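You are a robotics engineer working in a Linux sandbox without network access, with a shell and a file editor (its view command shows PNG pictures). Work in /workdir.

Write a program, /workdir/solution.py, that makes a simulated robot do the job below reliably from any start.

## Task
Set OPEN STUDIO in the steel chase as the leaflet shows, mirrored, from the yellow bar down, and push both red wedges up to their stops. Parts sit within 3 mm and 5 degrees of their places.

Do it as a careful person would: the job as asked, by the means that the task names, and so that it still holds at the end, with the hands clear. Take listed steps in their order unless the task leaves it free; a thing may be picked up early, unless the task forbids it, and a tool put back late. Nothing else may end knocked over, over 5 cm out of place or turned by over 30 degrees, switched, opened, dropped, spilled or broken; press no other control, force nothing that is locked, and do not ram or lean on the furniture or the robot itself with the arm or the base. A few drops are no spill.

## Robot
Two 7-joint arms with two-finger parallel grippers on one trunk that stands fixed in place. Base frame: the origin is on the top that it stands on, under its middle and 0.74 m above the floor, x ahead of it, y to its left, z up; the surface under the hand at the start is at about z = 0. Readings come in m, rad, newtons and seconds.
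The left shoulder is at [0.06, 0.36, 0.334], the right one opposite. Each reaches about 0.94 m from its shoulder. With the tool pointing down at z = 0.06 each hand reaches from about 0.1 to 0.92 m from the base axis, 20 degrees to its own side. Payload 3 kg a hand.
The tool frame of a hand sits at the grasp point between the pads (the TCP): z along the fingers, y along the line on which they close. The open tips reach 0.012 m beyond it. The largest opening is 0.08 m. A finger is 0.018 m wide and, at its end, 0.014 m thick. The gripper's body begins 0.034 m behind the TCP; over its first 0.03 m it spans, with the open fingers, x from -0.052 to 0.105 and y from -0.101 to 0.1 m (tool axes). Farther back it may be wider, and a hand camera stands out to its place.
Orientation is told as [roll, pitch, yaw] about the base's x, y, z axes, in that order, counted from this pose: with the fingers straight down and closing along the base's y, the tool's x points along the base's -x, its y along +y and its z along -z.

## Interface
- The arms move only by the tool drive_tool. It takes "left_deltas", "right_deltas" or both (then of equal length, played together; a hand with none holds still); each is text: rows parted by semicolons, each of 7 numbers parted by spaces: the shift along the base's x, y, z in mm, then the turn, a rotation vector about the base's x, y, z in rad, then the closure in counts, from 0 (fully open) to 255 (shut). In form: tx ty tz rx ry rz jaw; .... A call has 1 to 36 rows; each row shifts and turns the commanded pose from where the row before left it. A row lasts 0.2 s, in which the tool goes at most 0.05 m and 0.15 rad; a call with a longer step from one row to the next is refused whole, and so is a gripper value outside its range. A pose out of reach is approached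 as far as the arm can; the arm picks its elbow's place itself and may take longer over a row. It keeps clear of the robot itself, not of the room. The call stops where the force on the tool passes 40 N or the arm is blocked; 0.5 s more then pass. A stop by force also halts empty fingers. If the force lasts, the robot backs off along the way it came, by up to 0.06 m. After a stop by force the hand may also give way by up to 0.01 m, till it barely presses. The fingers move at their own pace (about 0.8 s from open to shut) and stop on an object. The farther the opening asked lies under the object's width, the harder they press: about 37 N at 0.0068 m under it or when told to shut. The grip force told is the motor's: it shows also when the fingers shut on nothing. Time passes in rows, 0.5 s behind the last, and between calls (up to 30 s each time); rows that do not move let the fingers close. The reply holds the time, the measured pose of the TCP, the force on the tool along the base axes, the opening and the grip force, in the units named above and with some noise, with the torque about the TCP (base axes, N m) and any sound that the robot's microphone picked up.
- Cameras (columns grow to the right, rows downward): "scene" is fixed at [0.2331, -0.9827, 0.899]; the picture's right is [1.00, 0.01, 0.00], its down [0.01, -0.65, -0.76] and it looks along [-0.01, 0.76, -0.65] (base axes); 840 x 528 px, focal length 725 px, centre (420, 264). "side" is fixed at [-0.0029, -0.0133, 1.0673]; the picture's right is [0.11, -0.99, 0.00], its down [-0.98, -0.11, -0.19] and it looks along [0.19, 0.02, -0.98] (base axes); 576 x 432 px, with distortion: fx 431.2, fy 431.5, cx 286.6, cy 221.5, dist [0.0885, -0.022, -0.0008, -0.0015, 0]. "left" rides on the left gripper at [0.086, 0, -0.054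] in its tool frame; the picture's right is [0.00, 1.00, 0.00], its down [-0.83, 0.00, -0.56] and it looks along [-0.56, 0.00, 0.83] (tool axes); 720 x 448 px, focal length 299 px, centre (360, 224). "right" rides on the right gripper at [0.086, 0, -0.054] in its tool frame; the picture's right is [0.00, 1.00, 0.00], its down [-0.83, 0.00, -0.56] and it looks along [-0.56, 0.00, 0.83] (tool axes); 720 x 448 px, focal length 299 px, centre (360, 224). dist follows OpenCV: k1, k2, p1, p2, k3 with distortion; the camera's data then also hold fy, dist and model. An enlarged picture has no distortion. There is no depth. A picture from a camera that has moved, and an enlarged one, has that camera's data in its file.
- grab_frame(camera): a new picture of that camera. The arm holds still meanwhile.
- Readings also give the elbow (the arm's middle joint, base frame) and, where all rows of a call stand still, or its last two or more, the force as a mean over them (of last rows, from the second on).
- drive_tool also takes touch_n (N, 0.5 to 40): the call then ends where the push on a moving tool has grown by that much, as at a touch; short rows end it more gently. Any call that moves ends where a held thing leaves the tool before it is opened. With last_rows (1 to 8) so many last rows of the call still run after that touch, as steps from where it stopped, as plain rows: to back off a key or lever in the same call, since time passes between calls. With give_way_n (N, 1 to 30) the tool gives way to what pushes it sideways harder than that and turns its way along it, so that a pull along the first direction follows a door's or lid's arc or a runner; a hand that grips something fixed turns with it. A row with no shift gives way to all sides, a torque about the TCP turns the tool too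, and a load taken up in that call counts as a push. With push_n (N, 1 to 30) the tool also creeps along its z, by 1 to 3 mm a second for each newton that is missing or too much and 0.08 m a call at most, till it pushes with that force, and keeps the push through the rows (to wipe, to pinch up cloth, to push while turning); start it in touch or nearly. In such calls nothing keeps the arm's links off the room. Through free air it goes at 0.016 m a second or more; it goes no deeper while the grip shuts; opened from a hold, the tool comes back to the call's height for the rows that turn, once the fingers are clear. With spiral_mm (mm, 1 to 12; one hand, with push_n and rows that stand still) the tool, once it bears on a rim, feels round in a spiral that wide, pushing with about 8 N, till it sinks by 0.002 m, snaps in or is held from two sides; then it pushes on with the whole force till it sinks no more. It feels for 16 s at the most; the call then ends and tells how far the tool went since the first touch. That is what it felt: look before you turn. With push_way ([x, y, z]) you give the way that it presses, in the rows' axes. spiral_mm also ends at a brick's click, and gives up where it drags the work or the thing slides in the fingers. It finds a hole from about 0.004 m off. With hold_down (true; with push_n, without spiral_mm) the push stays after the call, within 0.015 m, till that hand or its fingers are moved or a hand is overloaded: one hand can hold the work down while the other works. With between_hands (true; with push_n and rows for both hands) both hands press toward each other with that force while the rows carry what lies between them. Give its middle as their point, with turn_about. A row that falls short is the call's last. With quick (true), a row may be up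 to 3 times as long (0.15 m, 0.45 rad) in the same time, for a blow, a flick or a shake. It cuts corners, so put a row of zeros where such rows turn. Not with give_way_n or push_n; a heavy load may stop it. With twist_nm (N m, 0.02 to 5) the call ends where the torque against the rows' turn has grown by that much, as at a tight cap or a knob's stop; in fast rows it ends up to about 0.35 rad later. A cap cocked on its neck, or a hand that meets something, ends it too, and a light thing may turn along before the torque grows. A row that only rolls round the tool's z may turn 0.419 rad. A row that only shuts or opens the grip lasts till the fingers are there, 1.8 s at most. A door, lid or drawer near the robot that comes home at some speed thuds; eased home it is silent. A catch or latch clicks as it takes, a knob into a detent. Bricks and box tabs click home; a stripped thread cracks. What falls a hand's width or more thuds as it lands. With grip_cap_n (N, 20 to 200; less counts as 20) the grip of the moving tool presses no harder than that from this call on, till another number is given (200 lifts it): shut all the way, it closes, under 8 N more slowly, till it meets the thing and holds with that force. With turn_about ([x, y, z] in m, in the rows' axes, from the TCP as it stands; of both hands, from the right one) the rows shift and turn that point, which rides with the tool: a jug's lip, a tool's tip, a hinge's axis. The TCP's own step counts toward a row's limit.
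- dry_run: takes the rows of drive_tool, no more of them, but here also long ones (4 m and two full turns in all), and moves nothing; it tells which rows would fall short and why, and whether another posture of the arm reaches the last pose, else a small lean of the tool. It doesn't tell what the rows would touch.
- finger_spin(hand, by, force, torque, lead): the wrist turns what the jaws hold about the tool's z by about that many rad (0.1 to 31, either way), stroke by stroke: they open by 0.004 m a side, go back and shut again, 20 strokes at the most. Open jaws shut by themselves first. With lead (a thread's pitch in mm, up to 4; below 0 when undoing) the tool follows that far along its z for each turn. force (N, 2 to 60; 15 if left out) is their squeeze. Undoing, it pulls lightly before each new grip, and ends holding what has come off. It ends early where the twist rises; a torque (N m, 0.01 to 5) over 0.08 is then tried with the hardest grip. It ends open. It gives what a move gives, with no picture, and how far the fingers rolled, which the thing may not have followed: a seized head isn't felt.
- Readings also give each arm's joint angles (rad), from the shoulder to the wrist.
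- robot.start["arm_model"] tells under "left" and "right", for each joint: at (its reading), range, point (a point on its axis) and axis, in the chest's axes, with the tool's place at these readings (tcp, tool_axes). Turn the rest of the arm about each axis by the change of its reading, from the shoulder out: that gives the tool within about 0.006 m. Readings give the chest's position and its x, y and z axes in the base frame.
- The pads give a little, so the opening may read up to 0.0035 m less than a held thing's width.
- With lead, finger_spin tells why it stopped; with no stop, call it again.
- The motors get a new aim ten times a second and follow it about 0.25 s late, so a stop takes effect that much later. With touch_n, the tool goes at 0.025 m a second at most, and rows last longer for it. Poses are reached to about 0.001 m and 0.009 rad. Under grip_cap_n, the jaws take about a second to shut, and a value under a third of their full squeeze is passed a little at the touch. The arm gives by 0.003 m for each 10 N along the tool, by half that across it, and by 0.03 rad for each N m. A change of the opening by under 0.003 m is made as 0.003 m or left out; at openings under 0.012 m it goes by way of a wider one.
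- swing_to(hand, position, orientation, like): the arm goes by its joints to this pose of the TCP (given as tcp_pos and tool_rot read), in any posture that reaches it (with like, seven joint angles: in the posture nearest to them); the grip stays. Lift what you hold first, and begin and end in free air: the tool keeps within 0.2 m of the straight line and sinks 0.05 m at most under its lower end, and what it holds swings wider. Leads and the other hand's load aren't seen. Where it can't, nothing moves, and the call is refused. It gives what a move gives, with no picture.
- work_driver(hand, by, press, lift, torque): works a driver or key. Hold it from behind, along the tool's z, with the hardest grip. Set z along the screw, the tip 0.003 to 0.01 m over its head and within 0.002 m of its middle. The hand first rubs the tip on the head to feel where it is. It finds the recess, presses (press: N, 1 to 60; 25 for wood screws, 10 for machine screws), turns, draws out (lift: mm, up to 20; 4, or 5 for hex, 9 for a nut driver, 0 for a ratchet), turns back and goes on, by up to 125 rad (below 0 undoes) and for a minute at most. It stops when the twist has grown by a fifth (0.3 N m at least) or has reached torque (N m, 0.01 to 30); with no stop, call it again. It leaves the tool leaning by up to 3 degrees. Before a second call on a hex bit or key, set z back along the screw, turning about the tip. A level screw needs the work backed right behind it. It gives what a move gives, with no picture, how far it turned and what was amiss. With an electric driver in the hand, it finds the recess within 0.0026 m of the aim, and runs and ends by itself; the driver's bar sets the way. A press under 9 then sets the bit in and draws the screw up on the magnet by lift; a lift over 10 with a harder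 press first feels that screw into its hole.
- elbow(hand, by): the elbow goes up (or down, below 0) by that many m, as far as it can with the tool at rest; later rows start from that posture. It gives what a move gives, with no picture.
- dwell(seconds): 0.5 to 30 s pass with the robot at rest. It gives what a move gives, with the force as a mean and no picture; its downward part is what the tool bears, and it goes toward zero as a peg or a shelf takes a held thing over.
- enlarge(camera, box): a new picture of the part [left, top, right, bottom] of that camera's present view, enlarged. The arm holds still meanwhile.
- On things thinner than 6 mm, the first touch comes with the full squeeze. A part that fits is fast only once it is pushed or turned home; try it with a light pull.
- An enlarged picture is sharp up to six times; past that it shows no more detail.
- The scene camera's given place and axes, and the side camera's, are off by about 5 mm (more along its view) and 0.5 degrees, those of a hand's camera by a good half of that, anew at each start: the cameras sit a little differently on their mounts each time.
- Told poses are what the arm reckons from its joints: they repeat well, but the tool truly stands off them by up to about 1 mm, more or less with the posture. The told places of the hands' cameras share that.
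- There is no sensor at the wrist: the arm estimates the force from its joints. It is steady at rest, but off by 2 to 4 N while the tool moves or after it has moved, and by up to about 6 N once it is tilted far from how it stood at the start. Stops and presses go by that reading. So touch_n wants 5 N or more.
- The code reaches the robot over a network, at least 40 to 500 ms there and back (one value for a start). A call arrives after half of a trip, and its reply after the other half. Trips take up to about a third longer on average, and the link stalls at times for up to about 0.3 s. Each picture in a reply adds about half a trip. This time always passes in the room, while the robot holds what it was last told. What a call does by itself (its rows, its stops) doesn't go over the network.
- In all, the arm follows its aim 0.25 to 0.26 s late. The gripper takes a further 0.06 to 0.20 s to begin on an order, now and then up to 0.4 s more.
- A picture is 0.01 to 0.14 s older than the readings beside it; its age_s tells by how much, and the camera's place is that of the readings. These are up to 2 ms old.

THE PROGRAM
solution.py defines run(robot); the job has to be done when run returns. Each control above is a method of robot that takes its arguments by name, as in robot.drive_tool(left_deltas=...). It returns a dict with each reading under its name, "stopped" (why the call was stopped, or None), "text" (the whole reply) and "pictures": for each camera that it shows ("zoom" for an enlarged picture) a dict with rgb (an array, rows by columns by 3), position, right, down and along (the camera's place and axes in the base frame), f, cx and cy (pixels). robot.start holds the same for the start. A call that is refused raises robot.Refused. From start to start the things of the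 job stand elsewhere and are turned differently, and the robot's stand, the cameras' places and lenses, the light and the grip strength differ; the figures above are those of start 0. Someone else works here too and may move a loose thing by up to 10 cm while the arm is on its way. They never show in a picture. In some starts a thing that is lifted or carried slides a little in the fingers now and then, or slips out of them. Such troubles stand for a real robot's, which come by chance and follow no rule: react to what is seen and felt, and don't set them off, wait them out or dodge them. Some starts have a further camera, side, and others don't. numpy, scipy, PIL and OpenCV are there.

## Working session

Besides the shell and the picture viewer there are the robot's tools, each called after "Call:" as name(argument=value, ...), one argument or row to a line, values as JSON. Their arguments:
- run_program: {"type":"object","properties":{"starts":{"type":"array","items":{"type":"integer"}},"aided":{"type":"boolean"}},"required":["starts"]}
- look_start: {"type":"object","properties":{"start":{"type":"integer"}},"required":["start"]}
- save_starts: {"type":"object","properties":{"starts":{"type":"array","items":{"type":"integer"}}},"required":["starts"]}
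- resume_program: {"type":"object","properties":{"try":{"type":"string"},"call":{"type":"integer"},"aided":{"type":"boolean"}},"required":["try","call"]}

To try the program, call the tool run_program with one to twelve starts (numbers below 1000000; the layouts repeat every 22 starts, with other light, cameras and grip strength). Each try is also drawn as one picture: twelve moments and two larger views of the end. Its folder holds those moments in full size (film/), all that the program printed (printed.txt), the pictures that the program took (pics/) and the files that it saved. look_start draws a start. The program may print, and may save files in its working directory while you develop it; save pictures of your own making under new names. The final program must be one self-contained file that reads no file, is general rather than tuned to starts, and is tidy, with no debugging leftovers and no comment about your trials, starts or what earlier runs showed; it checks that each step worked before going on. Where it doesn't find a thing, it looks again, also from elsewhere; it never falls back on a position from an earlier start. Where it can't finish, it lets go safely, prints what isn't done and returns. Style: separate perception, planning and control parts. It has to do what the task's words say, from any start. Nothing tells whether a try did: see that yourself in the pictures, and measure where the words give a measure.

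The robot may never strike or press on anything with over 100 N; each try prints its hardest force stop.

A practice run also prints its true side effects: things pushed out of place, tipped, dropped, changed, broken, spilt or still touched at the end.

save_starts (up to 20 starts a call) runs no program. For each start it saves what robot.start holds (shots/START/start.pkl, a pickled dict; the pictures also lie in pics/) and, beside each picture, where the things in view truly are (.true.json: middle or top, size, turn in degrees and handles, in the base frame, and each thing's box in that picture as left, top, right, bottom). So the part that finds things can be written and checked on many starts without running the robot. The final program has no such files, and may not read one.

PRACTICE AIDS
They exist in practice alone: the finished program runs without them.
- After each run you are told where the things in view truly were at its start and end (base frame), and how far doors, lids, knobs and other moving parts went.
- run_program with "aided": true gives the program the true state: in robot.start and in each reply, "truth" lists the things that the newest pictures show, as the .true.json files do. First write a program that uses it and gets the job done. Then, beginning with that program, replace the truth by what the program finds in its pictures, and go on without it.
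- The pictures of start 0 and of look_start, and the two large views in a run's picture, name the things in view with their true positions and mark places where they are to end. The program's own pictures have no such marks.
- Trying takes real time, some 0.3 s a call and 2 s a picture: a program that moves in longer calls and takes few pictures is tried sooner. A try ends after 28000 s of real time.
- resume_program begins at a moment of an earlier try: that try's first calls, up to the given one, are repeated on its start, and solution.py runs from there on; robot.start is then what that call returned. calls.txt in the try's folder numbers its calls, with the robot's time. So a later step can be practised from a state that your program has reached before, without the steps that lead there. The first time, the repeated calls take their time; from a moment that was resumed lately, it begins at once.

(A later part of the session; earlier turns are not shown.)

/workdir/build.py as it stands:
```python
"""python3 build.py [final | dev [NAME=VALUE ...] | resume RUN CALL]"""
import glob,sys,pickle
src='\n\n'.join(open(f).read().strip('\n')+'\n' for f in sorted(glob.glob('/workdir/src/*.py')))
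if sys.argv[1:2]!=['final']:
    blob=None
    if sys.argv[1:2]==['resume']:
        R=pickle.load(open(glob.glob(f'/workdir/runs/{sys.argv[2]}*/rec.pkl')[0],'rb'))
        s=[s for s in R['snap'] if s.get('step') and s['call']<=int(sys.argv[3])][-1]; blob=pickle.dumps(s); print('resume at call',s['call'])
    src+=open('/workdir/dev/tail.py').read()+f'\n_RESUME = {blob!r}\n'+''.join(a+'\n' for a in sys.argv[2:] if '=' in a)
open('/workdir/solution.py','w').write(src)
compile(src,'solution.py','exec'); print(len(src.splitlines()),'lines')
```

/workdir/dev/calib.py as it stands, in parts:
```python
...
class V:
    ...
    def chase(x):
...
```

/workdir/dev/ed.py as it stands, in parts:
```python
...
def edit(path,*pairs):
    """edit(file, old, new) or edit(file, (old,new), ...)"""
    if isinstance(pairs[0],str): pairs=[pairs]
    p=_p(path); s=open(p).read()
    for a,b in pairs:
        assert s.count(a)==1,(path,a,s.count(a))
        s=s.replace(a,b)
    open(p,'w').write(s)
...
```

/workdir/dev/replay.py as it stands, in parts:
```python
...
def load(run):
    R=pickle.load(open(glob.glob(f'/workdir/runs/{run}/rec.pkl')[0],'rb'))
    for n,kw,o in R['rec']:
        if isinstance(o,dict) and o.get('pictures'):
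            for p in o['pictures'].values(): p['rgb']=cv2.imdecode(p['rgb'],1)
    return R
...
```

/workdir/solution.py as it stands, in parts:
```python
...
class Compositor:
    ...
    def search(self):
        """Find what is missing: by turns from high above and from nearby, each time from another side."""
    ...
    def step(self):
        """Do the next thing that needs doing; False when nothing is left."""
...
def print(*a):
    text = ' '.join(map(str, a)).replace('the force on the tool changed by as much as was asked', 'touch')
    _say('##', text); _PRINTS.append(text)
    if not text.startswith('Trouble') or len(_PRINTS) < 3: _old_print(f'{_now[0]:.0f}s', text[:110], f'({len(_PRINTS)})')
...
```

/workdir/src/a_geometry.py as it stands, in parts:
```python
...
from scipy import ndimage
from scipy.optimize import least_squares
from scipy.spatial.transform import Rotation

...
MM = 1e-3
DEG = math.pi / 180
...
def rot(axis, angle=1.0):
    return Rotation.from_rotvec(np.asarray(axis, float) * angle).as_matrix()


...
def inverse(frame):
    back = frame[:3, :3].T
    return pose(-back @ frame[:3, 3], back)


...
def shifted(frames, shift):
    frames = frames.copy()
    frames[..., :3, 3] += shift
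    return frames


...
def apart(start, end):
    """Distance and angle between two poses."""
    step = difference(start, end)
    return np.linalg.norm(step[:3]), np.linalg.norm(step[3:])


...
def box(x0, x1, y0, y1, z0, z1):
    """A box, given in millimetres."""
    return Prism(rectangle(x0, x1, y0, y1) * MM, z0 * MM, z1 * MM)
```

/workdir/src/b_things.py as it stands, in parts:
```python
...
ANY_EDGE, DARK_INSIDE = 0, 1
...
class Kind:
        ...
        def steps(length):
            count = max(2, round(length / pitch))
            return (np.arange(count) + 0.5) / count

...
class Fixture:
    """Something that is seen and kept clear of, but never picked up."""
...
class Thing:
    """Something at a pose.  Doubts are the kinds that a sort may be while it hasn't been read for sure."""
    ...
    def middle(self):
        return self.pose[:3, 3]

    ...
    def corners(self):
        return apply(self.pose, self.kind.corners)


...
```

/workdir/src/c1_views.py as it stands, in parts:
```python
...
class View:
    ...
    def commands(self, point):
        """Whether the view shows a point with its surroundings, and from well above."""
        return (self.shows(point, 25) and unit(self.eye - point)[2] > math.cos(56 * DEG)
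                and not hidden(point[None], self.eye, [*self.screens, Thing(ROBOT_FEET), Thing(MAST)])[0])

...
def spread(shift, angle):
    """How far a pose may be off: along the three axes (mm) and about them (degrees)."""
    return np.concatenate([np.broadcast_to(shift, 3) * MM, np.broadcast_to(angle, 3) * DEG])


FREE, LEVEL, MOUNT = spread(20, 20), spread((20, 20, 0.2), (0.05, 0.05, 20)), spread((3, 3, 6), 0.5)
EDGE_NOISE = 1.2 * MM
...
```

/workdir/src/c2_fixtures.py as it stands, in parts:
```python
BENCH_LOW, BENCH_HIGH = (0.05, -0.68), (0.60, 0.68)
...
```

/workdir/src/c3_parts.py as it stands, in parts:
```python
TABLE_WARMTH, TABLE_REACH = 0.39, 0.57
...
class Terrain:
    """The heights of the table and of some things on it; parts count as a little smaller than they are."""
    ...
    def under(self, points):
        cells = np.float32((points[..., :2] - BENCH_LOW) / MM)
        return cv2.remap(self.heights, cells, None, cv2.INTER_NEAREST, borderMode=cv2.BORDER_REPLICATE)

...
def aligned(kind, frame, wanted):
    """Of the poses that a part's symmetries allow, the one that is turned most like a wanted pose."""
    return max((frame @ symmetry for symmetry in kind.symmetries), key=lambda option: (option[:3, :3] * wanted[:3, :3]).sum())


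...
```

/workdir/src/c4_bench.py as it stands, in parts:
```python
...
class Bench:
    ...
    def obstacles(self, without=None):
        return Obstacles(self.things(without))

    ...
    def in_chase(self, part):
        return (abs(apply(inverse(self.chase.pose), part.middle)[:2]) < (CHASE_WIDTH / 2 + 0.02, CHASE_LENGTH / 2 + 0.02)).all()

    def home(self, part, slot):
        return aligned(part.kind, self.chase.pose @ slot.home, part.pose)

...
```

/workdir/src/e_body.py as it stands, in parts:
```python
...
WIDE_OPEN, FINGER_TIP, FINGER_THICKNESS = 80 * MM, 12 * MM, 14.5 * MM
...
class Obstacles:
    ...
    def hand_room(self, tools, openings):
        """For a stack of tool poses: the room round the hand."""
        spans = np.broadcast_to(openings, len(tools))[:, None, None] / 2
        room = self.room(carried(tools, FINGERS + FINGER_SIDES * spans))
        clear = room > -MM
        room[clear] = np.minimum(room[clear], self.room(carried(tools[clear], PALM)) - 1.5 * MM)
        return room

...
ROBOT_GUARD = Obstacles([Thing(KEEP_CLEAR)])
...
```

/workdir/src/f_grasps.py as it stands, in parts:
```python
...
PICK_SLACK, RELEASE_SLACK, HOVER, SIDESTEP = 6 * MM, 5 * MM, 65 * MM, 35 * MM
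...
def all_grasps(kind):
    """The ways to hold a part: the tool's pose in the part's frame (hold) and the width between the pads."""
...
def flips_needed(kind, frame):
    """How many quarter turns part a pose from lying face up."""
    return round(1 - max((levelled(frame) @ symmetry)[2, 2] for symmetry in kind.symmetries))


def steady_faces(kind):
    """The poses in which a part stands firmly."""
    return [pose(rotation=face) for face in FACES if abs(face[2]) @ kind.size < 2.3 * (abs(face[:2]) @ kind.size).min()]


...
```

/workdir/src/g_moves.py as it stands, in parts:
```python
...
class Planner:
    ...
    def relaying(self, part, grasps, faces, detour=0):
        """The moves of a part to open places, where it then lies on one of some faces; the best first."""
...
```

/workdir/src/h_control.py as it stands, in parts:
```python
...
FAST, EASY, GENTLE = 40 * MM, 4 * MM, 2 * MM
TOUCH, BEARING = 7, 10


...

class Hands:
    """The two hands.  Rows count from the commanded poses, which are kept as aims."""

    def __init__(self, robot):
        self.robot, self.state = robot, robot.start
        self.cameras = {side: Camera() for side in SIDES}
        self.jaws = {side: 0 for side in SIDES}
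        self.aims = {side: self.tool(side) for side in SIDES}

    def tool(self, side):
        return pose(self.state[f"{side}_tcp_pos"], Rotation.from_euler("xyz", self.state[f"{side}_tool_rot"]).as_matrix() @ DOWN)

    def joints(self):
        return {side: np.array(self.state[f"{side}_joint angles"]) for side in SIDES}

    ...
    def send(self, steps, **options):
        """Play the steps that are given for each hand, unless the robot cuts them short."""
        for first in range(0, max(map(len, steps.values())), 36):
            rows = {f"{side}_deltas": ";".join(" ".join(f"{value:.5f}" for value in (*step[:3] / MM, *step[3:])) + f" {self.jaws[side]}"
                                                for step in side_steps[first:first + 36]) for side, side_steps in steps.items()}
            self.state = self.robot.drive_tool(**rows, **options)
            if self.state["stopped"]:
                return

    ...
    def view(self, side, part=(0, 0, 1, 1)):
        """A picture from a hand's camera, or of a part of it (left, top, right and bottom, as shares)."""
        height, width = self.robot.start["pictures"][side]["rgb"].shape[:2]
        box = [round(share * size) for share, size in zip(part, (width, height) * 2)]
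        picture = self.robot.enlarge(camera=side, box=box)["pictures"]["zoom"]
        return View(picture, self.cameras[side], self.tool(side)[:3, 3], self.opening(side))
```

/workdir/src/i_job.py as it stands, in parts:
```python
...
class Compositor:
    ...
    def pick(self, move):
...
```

```bash
cd /workdir && cat src/g_moves.py
```

```text
# =====================================================================================
# Planning: where the hands stop to pick, lay, hand over, push and look.
# =====================================================================================

PUSH_GAP, PUSH_OVERSHOOT = 3 * MM, 1.0 * MM
FAIR, DEAR = 4.5, 10


@dataclass(eq=False)
class Stop:
    """Where a hand works: its pose there, the way by which it comes and goes, and its posture when it hovers."""
    side: str
    tool: np.ndarray
    way: np.ndarray
    joints: np.ndarray
    cost: float

    @property
    def hover(self):
        return self.tool if self.way is None else retreat(self.tool, self.way)[1]

    @property
    def arm(self):
        return Arm(self.side, self.joints, PARKED)


@dataclass(eq=False)
class Move:
    """A part's way to a slot, to a place on the bench or to a meeting with the other hand."""
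    part: Thing
    grasp: np.void
    pick: Stop
    put: Stop
    slot: Slot = None
    relay: "Move" = None
    detour: float = 0
    sequel: float = 0

    @property
    def cost(self):
        return self.grasp["cost"] + self.pick.cost + self.put.cost + self.detour + self.sequel + (self.relay.pick.cost if self.relay else 0)

    @property
    def place(self):
        return self.put.tool @ inverse(self.grasp["hold"])


def ranked(options):
    return sorted((option for option in options if option and option.cost < math.inf), key=lambda option: option.cost)


def cheapest(options):
    return next(iter(ranked(options)), None)


class Planner:
    """Plans for the bench as it is known now.  Failures are stops at which the arm didn't get through."""

    def __init__(self, bench, joints, failures):
        self.bench, self.failures = bench, failures
        self.arms = {side: Arm(side, joints[side], PARKED) for side in SIDES}

    def stop(self, side, tool, way, obstacles, arm=None):
        stop = Stop(side, tool, way, None, 0)
        stop.cost, stop.joints = (arm or self.arms[side]).visit([tool] if way is None else [stop.hover, tool], obstacles)
        stop.cost += 0.3 * (abs(self.arms[other(side)].joints - PARKED).max() > 0.2)
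        stop.cost += 3 * sum(failure.side == side and np.less(apart(failure.tool, tool), (25 * MM, 18 * DEG)).all()
                             for failure in self.failures)
        return stop

    def picks(self, part, grasp, obstacles):
        """The stops at which either hand can take a part with a grasp."""
        return ranked(self.stop(side, part.pose @ grasp["aim"], grasp["way"], obstacles) for side in SIDES)

    # Into the chase

    def slot_places(self, slot, obstacles):
        """A part's path into its slot, begun well inside the gap that there is; None if it doesn't fit."""
        chase, shifts = self.bench.chase.pose, np.arange(-6, 6.01, 0.1) * MM
        entry, *others = [chase @ place for place in slot.path]
        for axis in (chase[:3, 1], chase[:3, 0]) if slot.kind in (STICK, WEDGE) else (chase[:3, 0], chase[:3, 1]):
            trials = shifted(np.tile(entry, (len(shifts), 1, 1)), shifts[:, None] * axis + 2 * MM * Z)
            free = shifts[obstacles.part_room(slot.kind, trials) > -0.6 * MM]
            if not len(free):
                return None
            margin = min(2.5 * MM, np.ptp(free) / 2)
            entry = shifted(entry, np.clip(0, free[0] + margin, free[-1] - margin) * axis)
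        return [entry, *others]

    def setting(self, part, slot, most_tilt):
        """The best move of a part straight into its slot."""
        obstacles, moves = self.bench.obstacles(part), []
        places = self.slot_places(slot, obstacles)
        for symmetry in part.kind.symmetries if places else ():
            grasps = all_grasps(part.kind)
            grasps = grasps[tilt(part.pose @ grasps["hold"]) < 72 * DEG]
            grasps = settable(grasps, [place @ symmetry for place in places], obstacles, most_tilt)
            for grasp in best_of_each_turn(pickable(grasps, part, obstacles))[:8]:
                for pick in self.picks(part, grasp, obstacles):
                    put = self.stop(pick.side, places[0] @ symmetry @ grasp["hold"], Z, obstacles, pick.arm)
                    moves.append(Move(part, grasp, pick, put, slot))
        return cheapest(moves)

    # Onto the bench

    def remoteness(self, places, near):
        """A cost for laying a part far from where it is now, or from the chase."""
        return sum(weight * np.linalg.norm(places[:, :2, 3] - point[:2], axis=1) for weight, point in ((0.7, near), (2, self.bench.chase.middle)))

    def open_places(self, kind, resting, near, obstacles, terrain):
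        """A resting pose at all turns and spots where the part lies flat, free and handy; the nearest first."""
        spots = Plan((0.22, self.bench.slab.middle[1] - 0.46), (0.51, self.bench.slab.middle[1] + 0.47), 20 * MM).points(0)
        spots = shifted(np.tile(np.eye(4), (spots.size // 3, 1, 1)), spots.reshape(-1, 3))
        spots = spots[obstacles.room(carried(spots, [0.19 * Z]), 0.14) > 0]
        spots = spots[np.argsort(self.remoteness(spots, near))]
        reach = abs(apply(resting, kind.corners)[:, :2] @ rot(Z, heading(resting[:3, np.argmax(kind.size)]))[:2, :2]).max(0) + 27 * MM
        halo = lattice(-reach[0] / MM, reach[0] / MM, -reach[1] / MM, reach[1] / MM, 0, 0, 9)
        for angle in np.arange(12) * 30 * DEG:
            heights = terrain.under(carried(spots @ turn(Z, angle + heading(resting[:3, np.argmax(kind.size)])), halo))
            flat = (np.ptp(heights, axis=1) < MM) & (heights[:, 0] < SLAB_TOP + MM)
            yield shifted(spots[flat] @ turn(Z, angle) @ resting, heights[flat, :1] * Z)

    def layings(self, arm, kind, grasp, resting, near, part=None):
        """The stops at which an arm can lay a part down in a resting pose, but not just as it lay before."""
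        obstacles, terrain, stops = self.bench.obstacles(part), Terrain(self.bench.things(part)), []
        for places in self.open_places(kind, resting, near, obstacles, terrain):
            places = places[np.unique(np.geomspace(1, len(places), 8).astype(int)) - 1] if len(places) else places
            ways, rooms = ways_out(obstacles, kind, places, grasp["hold"], np.full(len(places), grasp["width"] + RELEASE_SLACK))
            costs = 1.5 * crowding(rooms, 5 * MM) + self.remoteness(places, near) - 0.3
            costs += [3 * bool(part and np.less(apart(place, part.pose), (30 * MM, 25 * DEG)).all()) for place in places]
            for index in [index for index in np.argsort(costs) if rooms[index] > 1.5 * MM][:2]:
                stops.append(self.stop(arm.side, places[index] @ grasp["hold"], ways[index], obstacles, arm))
                stops[-1].cost += costs[index]
        return stops

    def laying_load(self, side, load, width, near):
        """The best stop at which a hand lays down what it holds, face up if that can be done."""
        grasps = np.zeros(1, GRASP)
        grasps["hold"], grasps["width"] = inverse(load.pose), width
        for face in sorted(steady_faces(load.kind), key=lambda face: flips_needed(load.kind, face)):
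            for grasp, resting in restings(load.kind, grasps, [face]):
                if stop := cheapest(self.layings(self.arms[side], load.kind, grasp, resting, near)):
                    return stop
        return None

    def relaying(self, part, grasps, faces, detour=0):
        """The moves of a part to open places, where it then lies on one of some faces; the best first."""
        obstacles = self.bench.obstacles(part)
        starts = [(grasp, resting, pick) for grasp, resting in restings(part.kind, pickable(grasps, part, obstacles), faces)[:24]
                  for pick in self.picks(part, grasp, obstacles)]
        starts.sort(key=lambda start: start[0]["cost"] + start[2].cost)
        return ranked(Move(part, grasp, pick, put, detour=detour) for grasp, resting, pick in starts[:4]
                      for put in self.layings(pick.arm, part.kind, grasp, resting, part.middle, part))

    def turning(self, part):
        """The moves after which a part is nearer to lying face up."""
        flips = flips_needed(part.kind, part.pose)
        return self.relaying(part, all_grasps(part.kind), [face for face in steady_faces(part.kind) if flips_needed(part.kind, face) < flips])

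    # From hand to hand

    def handover(self, part):
        """The best move of a long part by way of the other hand, which takes it by its far end and another face."""
        obstacles, grasps = self.bench.obstacles(part), all_grasps(part.kind)
        ends = grasps["hold"][:, 0, 3] * np.sign(grasps["hold"][:, 0, 0])
        grasps = grasps[(ends > 50 * MM) & (ends < 70 * MM)]
        takes = best_of_each_turn(grasps[(grasps["hold"][:, 2, 2] < -0.999) & (grasps["hold"][:, 2, 3] > 5 * MM)])
        moves = []
        for grasp in best_of_each_turn(pickable(grasps, part, obstacles))[:6]:
            for pick, take in itertools.product(self.picks(part, grasp, obstacles), takes):
                if grasp["hold"][0, 3] * take["hold"][0, 3] < 0:
                    moves += [self.meeting(part, grasp, pick, take, obstacles)]
        return cheapest(moves)

    def meeting(self, part, grasp, pick, take, obstacles):
        """A move to where both hands hold a long part, each leaning to its own side."""
        upward = unit(-grasp["hold"][:3, 2] - take["hold"][:3, 2]) * (0, 1, 1)
        moves = []
        for angle, x in itertools.product(np.arange(12) * 30 * DEG, (0.3, 0.38)):
            place = pose([x, 0, 0.2], rot(Z, angle) @ np.array([X, np.cross(unit(upward), X), unit(upward)]))
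            leaning = (place @ grasp["hold"])[1, 2] * (-1 if pick.side == "left" else 1)
            if leaning > 0.5 and (put := self.stop(pick.side, place @ grasp["hold"], None, obstacles, pick.arm)).cost < math.inf:
                taker, tool = Arm(other(pick.side), PARKED, put.joints), place @ take["hold"]
                relay = Move(part, take, self.stop(taker.side, tool, -tool[:3, 2], obstacles, taker), None)
                moves.append(Move(part, grasp, pick, put, relay=relay))
        return cheapest(moves)

    # The choice among them

    def advancing(self, part, slot):
        """The best move that sets a part in, or turns it nearer to face up."""
        if not flips_needed(part.kind, part.pose):
            return self.setting(part, slot, 22 * DEG)
        return self.handover(part) if part.kind is REGLET else cheapest(self.turning(part))

    def farsighted(self, moves, slot):
        """The best of some moves of a part to open places, with regard to the move that has to follow."""
        tried = []
        for move in moves if slot else ():
            if len(tried) < 6 and not any(np.less(apart(move.place, earlier.place), (50 * MM, 25 * DEG)).all() for earlier in tried):
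                part, before = move.part, move.part.pose
                part.pose = Terrain([self.bench.slab]).lower(part.kind, levelled(move.place)[None])[0]
                following = self.advancing(part, slot)
                part.pose = before
                move.sequel = np.clip(following.cost - FAIR, 0, 2) if following else 3
                tried.append(move)
                if not move.sequel:
                    break
        return cheapest(tried or moves)

    def fetching(self, part, slot, detours):
        """The next move that brings a part nearer to lying in its slot.

        A move that only shifts the part is a detour; these grow dearer with the number made before.
        """
        grasps, flips = all_grasps(part.kind), flips_needed(part.kind, part.pose)

        def shifting(grasps):
            return self.farsighted(self.relaying(part, grasps, [levelled(pose(rotation=part.pose[:3, :3]))], 1 + 2.5 * detours), slot)

        plans = (lambda: slot and not flips and self.setting(part, slot, 22 * DEG),
                 lambda: flips and self.farsighted(self.turning(part), slot),
                 lambda: flips and part.kind.size.max() > 0.14 and self.handover(part),
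                 lambda: not flips and shifting(grasps),
                 lambda: slot and self.setting(part, slot, 45 * DEG),
                 lambda: flips and shifting(grasps),
                 lambda: shifting(np.concatenate([skewed(grasps, part, angle * DEG) for angle in (-24, -12, 12, 24)])))
        moves = []
        for plan in plans:
            moves.append(plan() or None)
            if moves[-1] and moves[-1].cost < FAIR:
                break
        return cheapest(moves)

    # Dragging, pushing and looking

    def freeing_shifts(self, part, obstacles):
        """The shifts over level ground after which a part is easiest to grip, the best first."""
        grasps, options = all_grasps(part.kind), []
        grasps = grasps[tilt(part.pose @ grasps["hold"]) < 35 * DEG][::3]
        for angle, length in itertools.product(np.arange(12) * 30 * DEG, (25 * MM, 50 * MM, 75 * MM)):
            shift = length * rot(Z, angle) @ X
            way = shifted(np.tile(part.pose, (8, 1, 1)), np.linspace(shift / 4, shift, 8) + 3 * MM * Z)
            if obstacles.part_room(part.kind, way).min() > MM:
                tools = shifted(part.pose @ grasps["hold"], shift)
                room = np.minimum(obstacles.hand_room(tools, grasps["width"] + PICK_SLACK), ROBOT_GUARD.hand_room(tools, WIDE_OPEN))
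                options.append(((room > 3 * MM).sum() * (1 - 3 * length), shift))
        return [shift for merit, shift in sorted(options, key=lambda option: -option[0]) if merit > 0]

    def drag(self, part):
        """The stop at which shut fingers bear on top of a part, and the shift by which they drag it free."""
        obstacles, top, tools = self.bench.obstacles(part), np.append(part.middle[:2], part.corners[:, 2].max()), []
        for pitch, yaw in itertools.product((0, 15, -15, 30, -30, 45, -45), range(0, 360, 30)):
            rotation = rot(Z, yaw * DEG) @ rot(Y, pitch * DEG) @ DOWN
            tools.append(pose(top - rotation @ (-9 * MM * np.sign(pitch), 0, FINGER_TIP), rotation))
        tools = np.array(tools)
        for shift in self.freeing_shifts(part, obstacles)[:6]:
            stages = [shifted(tools, share * shift + rise * Z) for share in (0, 0.5, 1) for rise in (0, HOVER)]
            room = np.min([near.hand_room(stage, opening) for stage in stages for near, opening in ((obstacles, 0), (ROBOT_GUARD, WIDE_OPEN))], 0)
            stops = [self.stop(side, tool, Z, obstacles) for tool in tools[room > -0.5 * MM][:12] for side in SIDES]
            if stop := cheapest(replace(stop, cost=stop.cost + 2 * tilt(stop.tool)) for stop in stops):
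                return stop, shift
        return None

    def push(self, part, slot, axis):
        """The stop from which shut fingers push a part home along an axis of the chase, and the stroke from there."""
        way, goal = self.bench.chase.pose[:3, axis], self.bench.home(part, slot)
        obstacles, aside, options = self.bench.obstacles(part), np.cross(Z, way), []
        floor, top = (function(apply(part.pose, part.kind.body.corners)[:, 2]) for function in (min, max))
        heights = [floor + height for height in (3 * MM, WALL_HEIGHT + 2 * MM) if floor + height < top - 3.5 * MM]
        for quarter in range(4):
            depth, breadth = ((9 * MM, FINGER_THICKNESS), (FINGER_THICKNESS, 9 * MM))[quarter % 2]
            trials = []
            for height, offset in itertools.product(heights, np.linspace(-0.4, 0.4, 9) * np.ptp(part.corners @ aside)):
                line = part.middle @ aside + offset
                rears = [(points @ way)[abs(points @ aside - frame[:3, 3] @ aside - offset) < breadth].min()
                         for frame in (part.pose, goal) for points in [apply(frame, part.kind.frame_points)]]
                start = pose(line * aside + (rears[0] - depth - PUSH_GAP) * way + (height + FINGER_TIP) * Z,
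                             rot(Z, heading(way) + quarter * math.pi / 2) @ DOWN)
                stroke = (rears[1] - rears[0] + PUSH_GAP + PUSH_OVERSHOOT) * way
                room = obstacles.hand_room(np.array([shifted(start, shift) for shift in (HOVER * Z, 0, stroke / 2, stroke - 2.5 * MM * way)]), 0).min()
                trials.append((2 * crowding(room, 3 * MM) + 40 * abs(offset) + 25 * (height - floor), room, start, stroke))
            for cost, _, start, stroke in sorted((trial for trial in trials if trial[1] > MM), key=lambda trial: trial[0])[:1]:
                for side in SIDES:
                    options.append((self.stop(side, start, Z, obstacles), stroke))
                    options[-1][0].cost += cost
        best = cheapest(stop for stop, _ in options)
        return next((option for option in options if option[0] is best), None)

    def outlook(self, target, azimuth, zenith, distance):
        """The best stop from which a camera looks at a point from about some direction."""
        obstacles, options = self.bench.obstacles(), []
        screens = [Thing(ROBOT_FEET), Thing(MAST), *self.bench.leaflets]
        for swerve, steeper, roll in itertools.product((0, -20, 20, -40, 40, -60, 60), (0, 14), (0, -45, 45, -90, 90)):
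            rotation = rot(Z, azimuth + swerve * DEG) @ rot(Y, zenith - steeper * DEG) @ rot(Z, roll * DEG + math.pi / 2) @ np.diag([1, -1, -1])
            eye = target - distance * rotation[:, 2]
            tool = pose(eye, rotation) @ inverse(CAMERA_MOUNT)
            if not hidden(target[None], eye, screens):
                options.append((2 * (swerve * DEG) ** 2 + 3 * steeper * DEG + tilt(tool) ** 2, tool))
        costs, tools = map(np.array, zip(*options)) if options else (np.zeros(0), np.zeros((0, 4, 4)))
        clear = (obstacles.hand_room(tools, WIDE_OPEN) > 15 * MM) & (ROBOT_GUARD.hand_room(tools, WIDE_OPEN) > 5 * MM)
        stops = []
        for index, side in itertools.product([index for index in np.argsort(costs) if clear[index]][:20], SIDES):
            stops.append(self.stop(side, tools[index], None, obstacles))
            stops[-1].cost += costs[index]
        return cheapest(stops)
```

```bash
cd /workdir && python3 - <<'E'
s=open('src/a_geometry.py').read()
if not s.startswith('"""'):
    doc='''"""Sets OPEN STUDIO in the steel chase, mirrored and from the yellow bar down, and pushes both wedges to their stops.

Perception fits the shapes of the things to pictures from the hands' cameras.  Planning chooses grasps,
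postures and ways that keep clear of what was seen.  Control makes the robot's calls and checks each.
The job, at the end of the file, ties the three together and looks again after every step.
"""

'''
    open('src/a_geometry.py','w').write(doc+s)
E
python3 build.py final && python3 - <<'E'
import ast,re,collections
src=open('/workdir/solution.py').read(); t=ast.parse(src)
names=collections.Counter(re.findall(r'[A-Za-z_]\w*',src))
for n in ast.walk(t):
    if isinstance(n,(ast.FunctionDef,ast.ClassDef)) and names[n.name]<2: print('unused def',n.name)
    if isinstance(n,ast.Name) and isinstance(n.ctx,ast.Store) and names[n.id]<2: print('unused var',n.id,n.lineno)
    if isinstance(n,(ast.Import,ast.ImportFrom)):
        for a in n.names:
            if names[(a.asname or a.name).split('.')[0]]<2: print('unused import',a.name)
# unused locals / args
for f in ast.walk(t):
    if isinstance(f,ast.FunctionDef):
        loads={n.id for n in ast.walk(f) if isinstance(n,ast.Name) and isinstance(n.ctx,ast.Load)}
        for a in f.args.args:
            if a.arg not in loads and a.arg!='self': print('unused arg',f.name,a.arg)
        for n in ast.walk(f):
            if isinstance(n,ast.Name) and isinstance(n.ctx,ast.Store) and n.id not in loads and n.id!='_': print('unused local',f.name,n.id)
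print(max(map(len,src.splitlines())), sum(len(l)>140 for l in src.splitlines()))
print([l for l in src.splitlines() if re.search(r'open\(|pickle|start \d|trial run|debug|TODO',l)][:10])
E
```

```text
2497 lines
unused import least_squares
unused def __post_init__
unused var FREE 571
151 9
[]
```

```bash
cd /workdir && grep -ln "least_squares\|FREE\b" dev/*.py; grep -n ".\{136,\}" src/*.py | cut -c1-200; cat dev/ed.py
```

```text
dev/calib.py
src/b_things.py:146:             pinches=[(box(-14.5, 0, -13.5, -4.5, -7, 7), 0), (box(-14.5, 0, -13, -4, -7, 7), 0), (box(-14.5, 0, -13.5, 13.5, -7, 7), 1),
src/b_things.py:178:    return Fixture("pads", [], [(*(np.array(edge) * (1, sign, 1) * MM), Z, Z, ANY_EDGE) for edge in edges for sign in (1, -1)], 0.05 * MM)
src/c3_parts.py:28:    on_bench = ((ground[..., 0] > BENCH_LOW[0]) & (ground[..., 0] < BENCH_HIGH[0]) & (abs(ground[..., 1] - bench.slab.middle[1]) < TABLE_REACH)
src/c3_parts.py:168:        self.terrain = Terrain([bench.slab, bench.chase], [part for part in bench.parts if part is not sought and bench.in_chase(part)])
src/c4_bench.py:93:        handicaps = {self.chase: 0, **{twin: 0.05 for twin in map(spot_chase, views) if twin and apart(twin.pose, self.chase.pose)[0] > 3 * MM}}
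src/c4_bench.py:99:        screens = [self.chase, *screens, *[near for near in self.parts if near is not part and math.dist(near.middle, part.middle) < 0.13]]
src/c4_bench.py:101:        guesses = [Thing(part.kind, frame) for frame in (part.pose, *[far for far in elsewhere if apart(far, part.pose)[0] > 2.5 * MM])]
src/e_body.py:150:        rooms = [self.room(joints, obstacles) + 12 * MM, obstacles.hand_room(tools, opening), ROBOT_GUARD.hand_room(tools, WIDE_OPEN) + 8 * MM]
src/g_moves.py:41:        return self.grasp["cost"] + self.pick.cost + self.put.cost + self.detour + self.sequel + (self.relay.pick.cost if self.relay else 0)
src/g_moves.py:108:        return sum(weight * np.linalg.norm(places[:, :2, 3] - point[:2], axis=1) for weight, point in ((0.7, near), (2, self.bench.chase.middle)))
src/g_moves.py:158:        return self.relaying(part, all_grasps(part.kind), [face for face in steady_faces(part.kind) if flips_needed(part.kind, face) < flips])
src/g_moves.py:259:            room = np.min([near.hand_room(stage, opening) for stage in stages for near, opening in ((obstacles, 0), (ROBOT_GUARD, WIDE_OPEN))], 0)
src/g_moves.py:281:                room = obstacles.hand_room(np.array([shifted(start, shift) for shift in (HOVER * Z, 0, stroke / 2, stroke - 2.5 * MM * way)]), 0).min()
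src/g_moves.py:295:            rotation = rot(Z, azimuth + swerve * DEG) @ rot(Y, zenith - steeper * DEG) @ rot(Z, roll * DEG + math.pi / 2) @ np.diag([1, -1, -1])
src/h_control.py:49:            rows = {f"{side}_deltas": ";".join(" ".join(f"{value:.5f}" for value in (*step[:3] / MM, *step[3:])) + f" {self.jaws[side]}"
src/h_control.py:109:            self.state = self.robot.swing_to(hand=side, position=tool[:3, 3].tolist(), orientation=angles.tolist(), like=joints.tolist())
src/i_job.py:242:            ground = self.bench.chase.middle[2] if self.bench.in_chase(part) else Terrain([self.bench.slab]).under(part.middle[None, None])[0, 0]
src/i_job.py:257:        tools = np.array([shifted(aligned(slot.kind, place, held.pose), 0.3 * MM * Z) @ inverse(self.load.part.pose) for place in places])
def _p(path): return '/workdir/'+(path if '/' in path else 'src/'+path+('' if path.endswith('.py') else '.py'))
def edit(path,*pairs):
    """edit(file, old, new) or edit(file, (old,new), ...)"""
    if isinstance(pairs[0],str): pairs=[pairs]
    p=_p(path); s=open(p).read()
    for a,b in pairs:
        assert s.count(a)==1,(path,a,s.count(a))
        s=s.replace(a,b)
    open(p,'w').write(s)
def between(path,start,end,new):
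    """replace from the text start up to (not including) the text end"""
    p=_p(path); s=open(p).read()
    assert s.count(start)==1,(path,start,s.count(start))
    i=s.index(start); j=s.index(end,i+1) if end else len(s)
    open(p,'w').write(s[:i]+new+s[j:])
```

```bash
cd /workdir && cp -r src /tmp/src_021 && cp -r src dev/src_021 && python3 - <<'E'
import sys; sys.path.insert(0,'dev')
from ed import *
edit('a_geometry','from scipy.optimize import least_squares\n','')
edit('c1_views','FREE, LEVEL, MOUNT = spread(20, 20), spread(','LEVEL, MOUNT = spread(')
edit('b_things',('(box(-14.5, 0, -13, -4, -7, 7), 0), (box(-14.5, 0, -13.5, 13.5, -7, 7), 1),\n','(box(-14.5, 0, -13, -4, -7, 7), 0),\n                      (box(-14.5, 0, -13.5, 13.5, -7, 7), 1),\n'),
 ('''    return Fixture("pads", [], [(*(np.array(edge) * (1, sign, 1) * MM), Z, Z, ANY_EDGE) for edge in edges for sign in (1, -1)], 0.05 * MM)''',
  '''    both = [(*(np.array(edge) * (1, sign, 1) * MM), Z, Z, ANY_EDGE) for edge in edges for sign in (1, -1)]
    return Fixture("pads", [], both, 0.05 * MM)'''))
edit('c3_parts',('''& (ground[..., 0] < BENCH_HIGH[0]) & (abs(ground[..., 1] - bench.slab.middle[1]) < TABLE_REACH)
''','''& (ground[..., 0] < BENCH_HIGH[0])
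                & (abs(ground[..., 1] - bench.slab.middle[1]) < TABLE_REACH)
'''),('''        self.terrain = Terrain([bench.slab, bench.chase], [part for part in bench.parts if part is not sought and bench.in_chase(part)])
''','''        inside = [part for part in bench.parts if part is not sought and bench.in_chase(part)]
        self.terrain = Terrain([bench.slab, bench.chase], inside)
'''))
edit('c4_bench',('''        handicaps = {self.chase: 0, **{twin: 0.05 for twin in map(spot_chase, views) if twin and apart(twin.pose, self.chase.pose)[0] > 3 * MM}}
''','''        twins = [twin for twin in map(spot_chase, views) if twin and apart(twin.pose, self.chase.pose)[0] > 3 * MM]
        handicaps = {self.chase: 0, **dict.fromkeys(twins, 0.05)}
'''),('''        screens = [self.chase, *screens, *[near for near in self.parts if near is not part and math.dist(near.middle, part.middle) < 0.13]]
        views = [view for view in views if view.commands(part.middle)]
        guesses = [Thing(part.kind, frame) for frame in (part.pose, *[far for far in elsewhere if apart(far, part.pose)[0] > 2.5 * MM])]
''','''        neighbours = [near for near in self.parts if near is not part and math.dist(near.middle, part.middle) < 0.13]
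        screens, views = [self.chase, *screens, *neighbours], [view for view in views if view.commands(part.middle)]
        frames = [part.pose, *[far for far in elsewhere if apart(far, part.pose)[0] > 2.5 * MM]]
        guesses = [Thing(part.kind, frame) for frame in frames]
'''))
edit('e_body','''obstacles.hand_room(tools, opening), ROBOT_GUARD.hand_room(tools, WIDE_OPEN) + 8 * MM]''','''obstacles.hand_room(tools, opening),
                 ROBOT_GUARD.hand_room(tools, WIDE_OPEN) + 8 * MM]''')
edit('g_moves',('''        return self.grasp["cost"] + self.pick.cost + self.put.cost + self.detour + self.sequel + (self.relay.pick.cost if self.relay else 0)
''','''        taking_over = self.relay.pick.cost if self.relay else 0
        return self.grasp["cost"] + self.pick.cost + self.put.cost + self.detour + self.sequel + taking_over
'''),('''axis=1) for weight, point in ((0.7, near), (2, self.bench.chase.middle)))''','''axis=1)
                   for weight, point in ((0.7, near), (2, self.bench.chase.middle)))'''),
('''        return self.relaying(part, all_grasps(part.kind), [face for face in steady_faces(part.kind) if flips_needed(part.kind, face) < flips])
''','''        faces = [face for face in steady_faces(part.kind) if flips_needed(part.kind, face) < flips]
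        return self.relaying(part, all_grasps(part.kind), faces)
'''),('''for stage in stages for near, opening in ((obstacles, 0), (ROBOT_GUARD, WIDE_OPEN))], 0)''','''for stage in stages
                           for near, opening in ((obstacles, 0), (ROBOT_GUARD, WIDE_OPEN))], 0)'''),
('''                room = obstacles.hand_room(np.array([shifted(start, shift) for shift in (HOVER * Z, 0, stroke / 2, stroke - 2.5 * MM * way)]), 0).min()
''','''                stages = [shifted(start, shift) for shift in (HOVER * Z, 0, stroke / 2, stroke - 2.5 * MM * way)]
                room = obstacles.hand_room(np.array(stages), 0).min()
'''),('''            rotation = rot(Z, azimuth + swerve * DEG) @ rot(Y, zenith - steeper * DEG) @ rot(Z, roll * DEG + math.pi / 2) @ np.diag([1, -1, -1])
''','''            sight = rot(Z, azimuth + swerve * DEG) @ rot(Y, zenith - steeper * DEG)
            rotation = sight @ rot(Z, roll * DEG + math.pi / 2) @ np.diag([1, -1, -1])
'''))
edit('h_control',('''        for first in range(0, max(map(len, steps.values())), 36):
            rows = {f"{side}_deltas": ";".join(" ".join(f"{value:.5f}" for value in (*step[:3] / MM, *step[3:])) + f" {self.jaws[side]}"
                                                for step in side_steps[first:first + 36]) for side, side_steps in steps.items()}
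''','''        for first in range(0, max(map(len, steps.values())), MOST_ROWS):
            rows = {f"{side}_deltas": ";".join(row(step, self.jaws[side]) for step in side_steps[first:first + MOST_ROWS])
                    for side, side_steps in steps.items()}
'''),('''TOUCH, BEARING = 7, 10
''','''TOUCH, BEARING, MOST_ROWS = 7, 10, 36
'''),('''class Hands:
''','''def row(step, jaw):
    return " ".join(f"{value:.5f}" for value in (*step[:3] / MM, *step[3:])) + f" {jaw}"


class Hands:
'''),('''position=tool[:3, 3].tolist(), orientation=angles.tolist(), like=joints.tolist())''','''position=tool[:3, 3].tolist(), orientation=angles.tolist(),
                                             like=joints.tolist())'''))
edit('i_job',('''            ground = self.bench.chase.middle[2] if self.bench.in_chase(part) else Terrain([self.bench.slab]).under(part.middle[None, None])[0, 0]
            part.pose = shifted(part.pose, (ground - part.corners[:, 2].min()) * Z)
''','''            part.pose = shifted(part.pose, (self.bench.ground_under(part) - part.corners[:, 2].min()) * Z)
'''),('''        tools = np.array([shifted(aligned(slot.kind, place, held.pose), 0.3 * MM * Z) @ inverse(self.load.part.pose) for place in places])
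''','''        places = np.array([shifted(aligned(slot.kind, place, held.pose), 0.3 * MM * Z) for place in places])
        tools = places @ inverse(self.load.part.pose)
'''))
edit('c4_bench','''    def home(self, part, slot):''','''    def ground_under(self, part):
        return self.chase.middle[2] if self.in_chase(part) else Terrain([self.slab]).under(part.middle[None, None])[0, 0]

    def home(self, part, slot):''')
E
grep -n "\brow\b" src/*.py | cut -c1-140; python3 build.py final; ls dev
```

```text
src/c2_fixtures.py:10:    """The pixels (column, row) of each connected patch of a mask that has some size."""
src/c2_fixtures.py:74:        row, column = np.unravel_index(index, (len(self.ys), len(self.xs)))
src/c2_fixtures.py:75:        return np.stack([self.xs[column], self.ys[row]], -1)
src/e_body.py:148:        """For a stack of postures: the room of the links, of the hand and of its load, each as a row."""
src/h_control.py:25:def row(step, jaw):
src/h_control.py:53:            rows = {f"{side}_deltas": ";".join(row(step, self.jaws[side]) for step in side_steps[first:first + MOST_ROWS
2517 lines
body.py
cal.pkl
calib.py
calls.py
collect_survey.py
data.py
ed.py
exp_arms.py
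exp_head.py
exp_mast.py
exp_probe.py
exp_reach.py
found0.pkl
found1.pkl
found10.pkl
found11.pkl
found12.pkl
found13.pkl
found14.pkl
found15.pkl
found16.pkl
found17.pkl
found18.pkl
found19.pkl
found2.pkl
found20.pkl
found21.pkl
found3.pkl
found4.pkl
found5.pkl
found6.pkl
found7.pkl
found8.pkl
found9.pkl
glyphs.py
hard.py
m0.npy
mk_probe.py
mk_reach.py
mod.py
replay.py
show_survey.py
src_021
swings.py
swings2.py
swings3.py
t_calib.py
t_chase.py
t_crop.py
t_dbg.py
t_detect.py
t_dims.py
t_drift.py
t_follow.py
t_frames.py
t_h.py
t_inhand.py
t_leaf.py
t_mast.py
t_mast2.py
t_one.py
t_pad.py
t_plan0.py
t_plan1.py
t_plan2.py
t_refit.py
t_route.py
t_show.py
t_slide.py
t_zoomhand.py
tail.py
track.py
util.py
```

```bash
cd /workdir && sed -i 's/^def row(step, jaw):/def row_text(step, jaw):/; s/";".join(row(step, /";".join(row_text(step, /' src/h_control.py && python3 build.py final && python3 -c "
import importlib.util,time
t=time.time(); s=importlib.util.spec_from_file_location('s','solution.py'); m=importlib.util.module_from_spec(s); import sys; sys.modules['s']=m; s.loader.exec_module(m); print('ok',time.time()-t)" && cp solution.py dev/final_022.py; rm -rf __pycache__
```

```text
2517 lines
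ok 0.867861270904541
```

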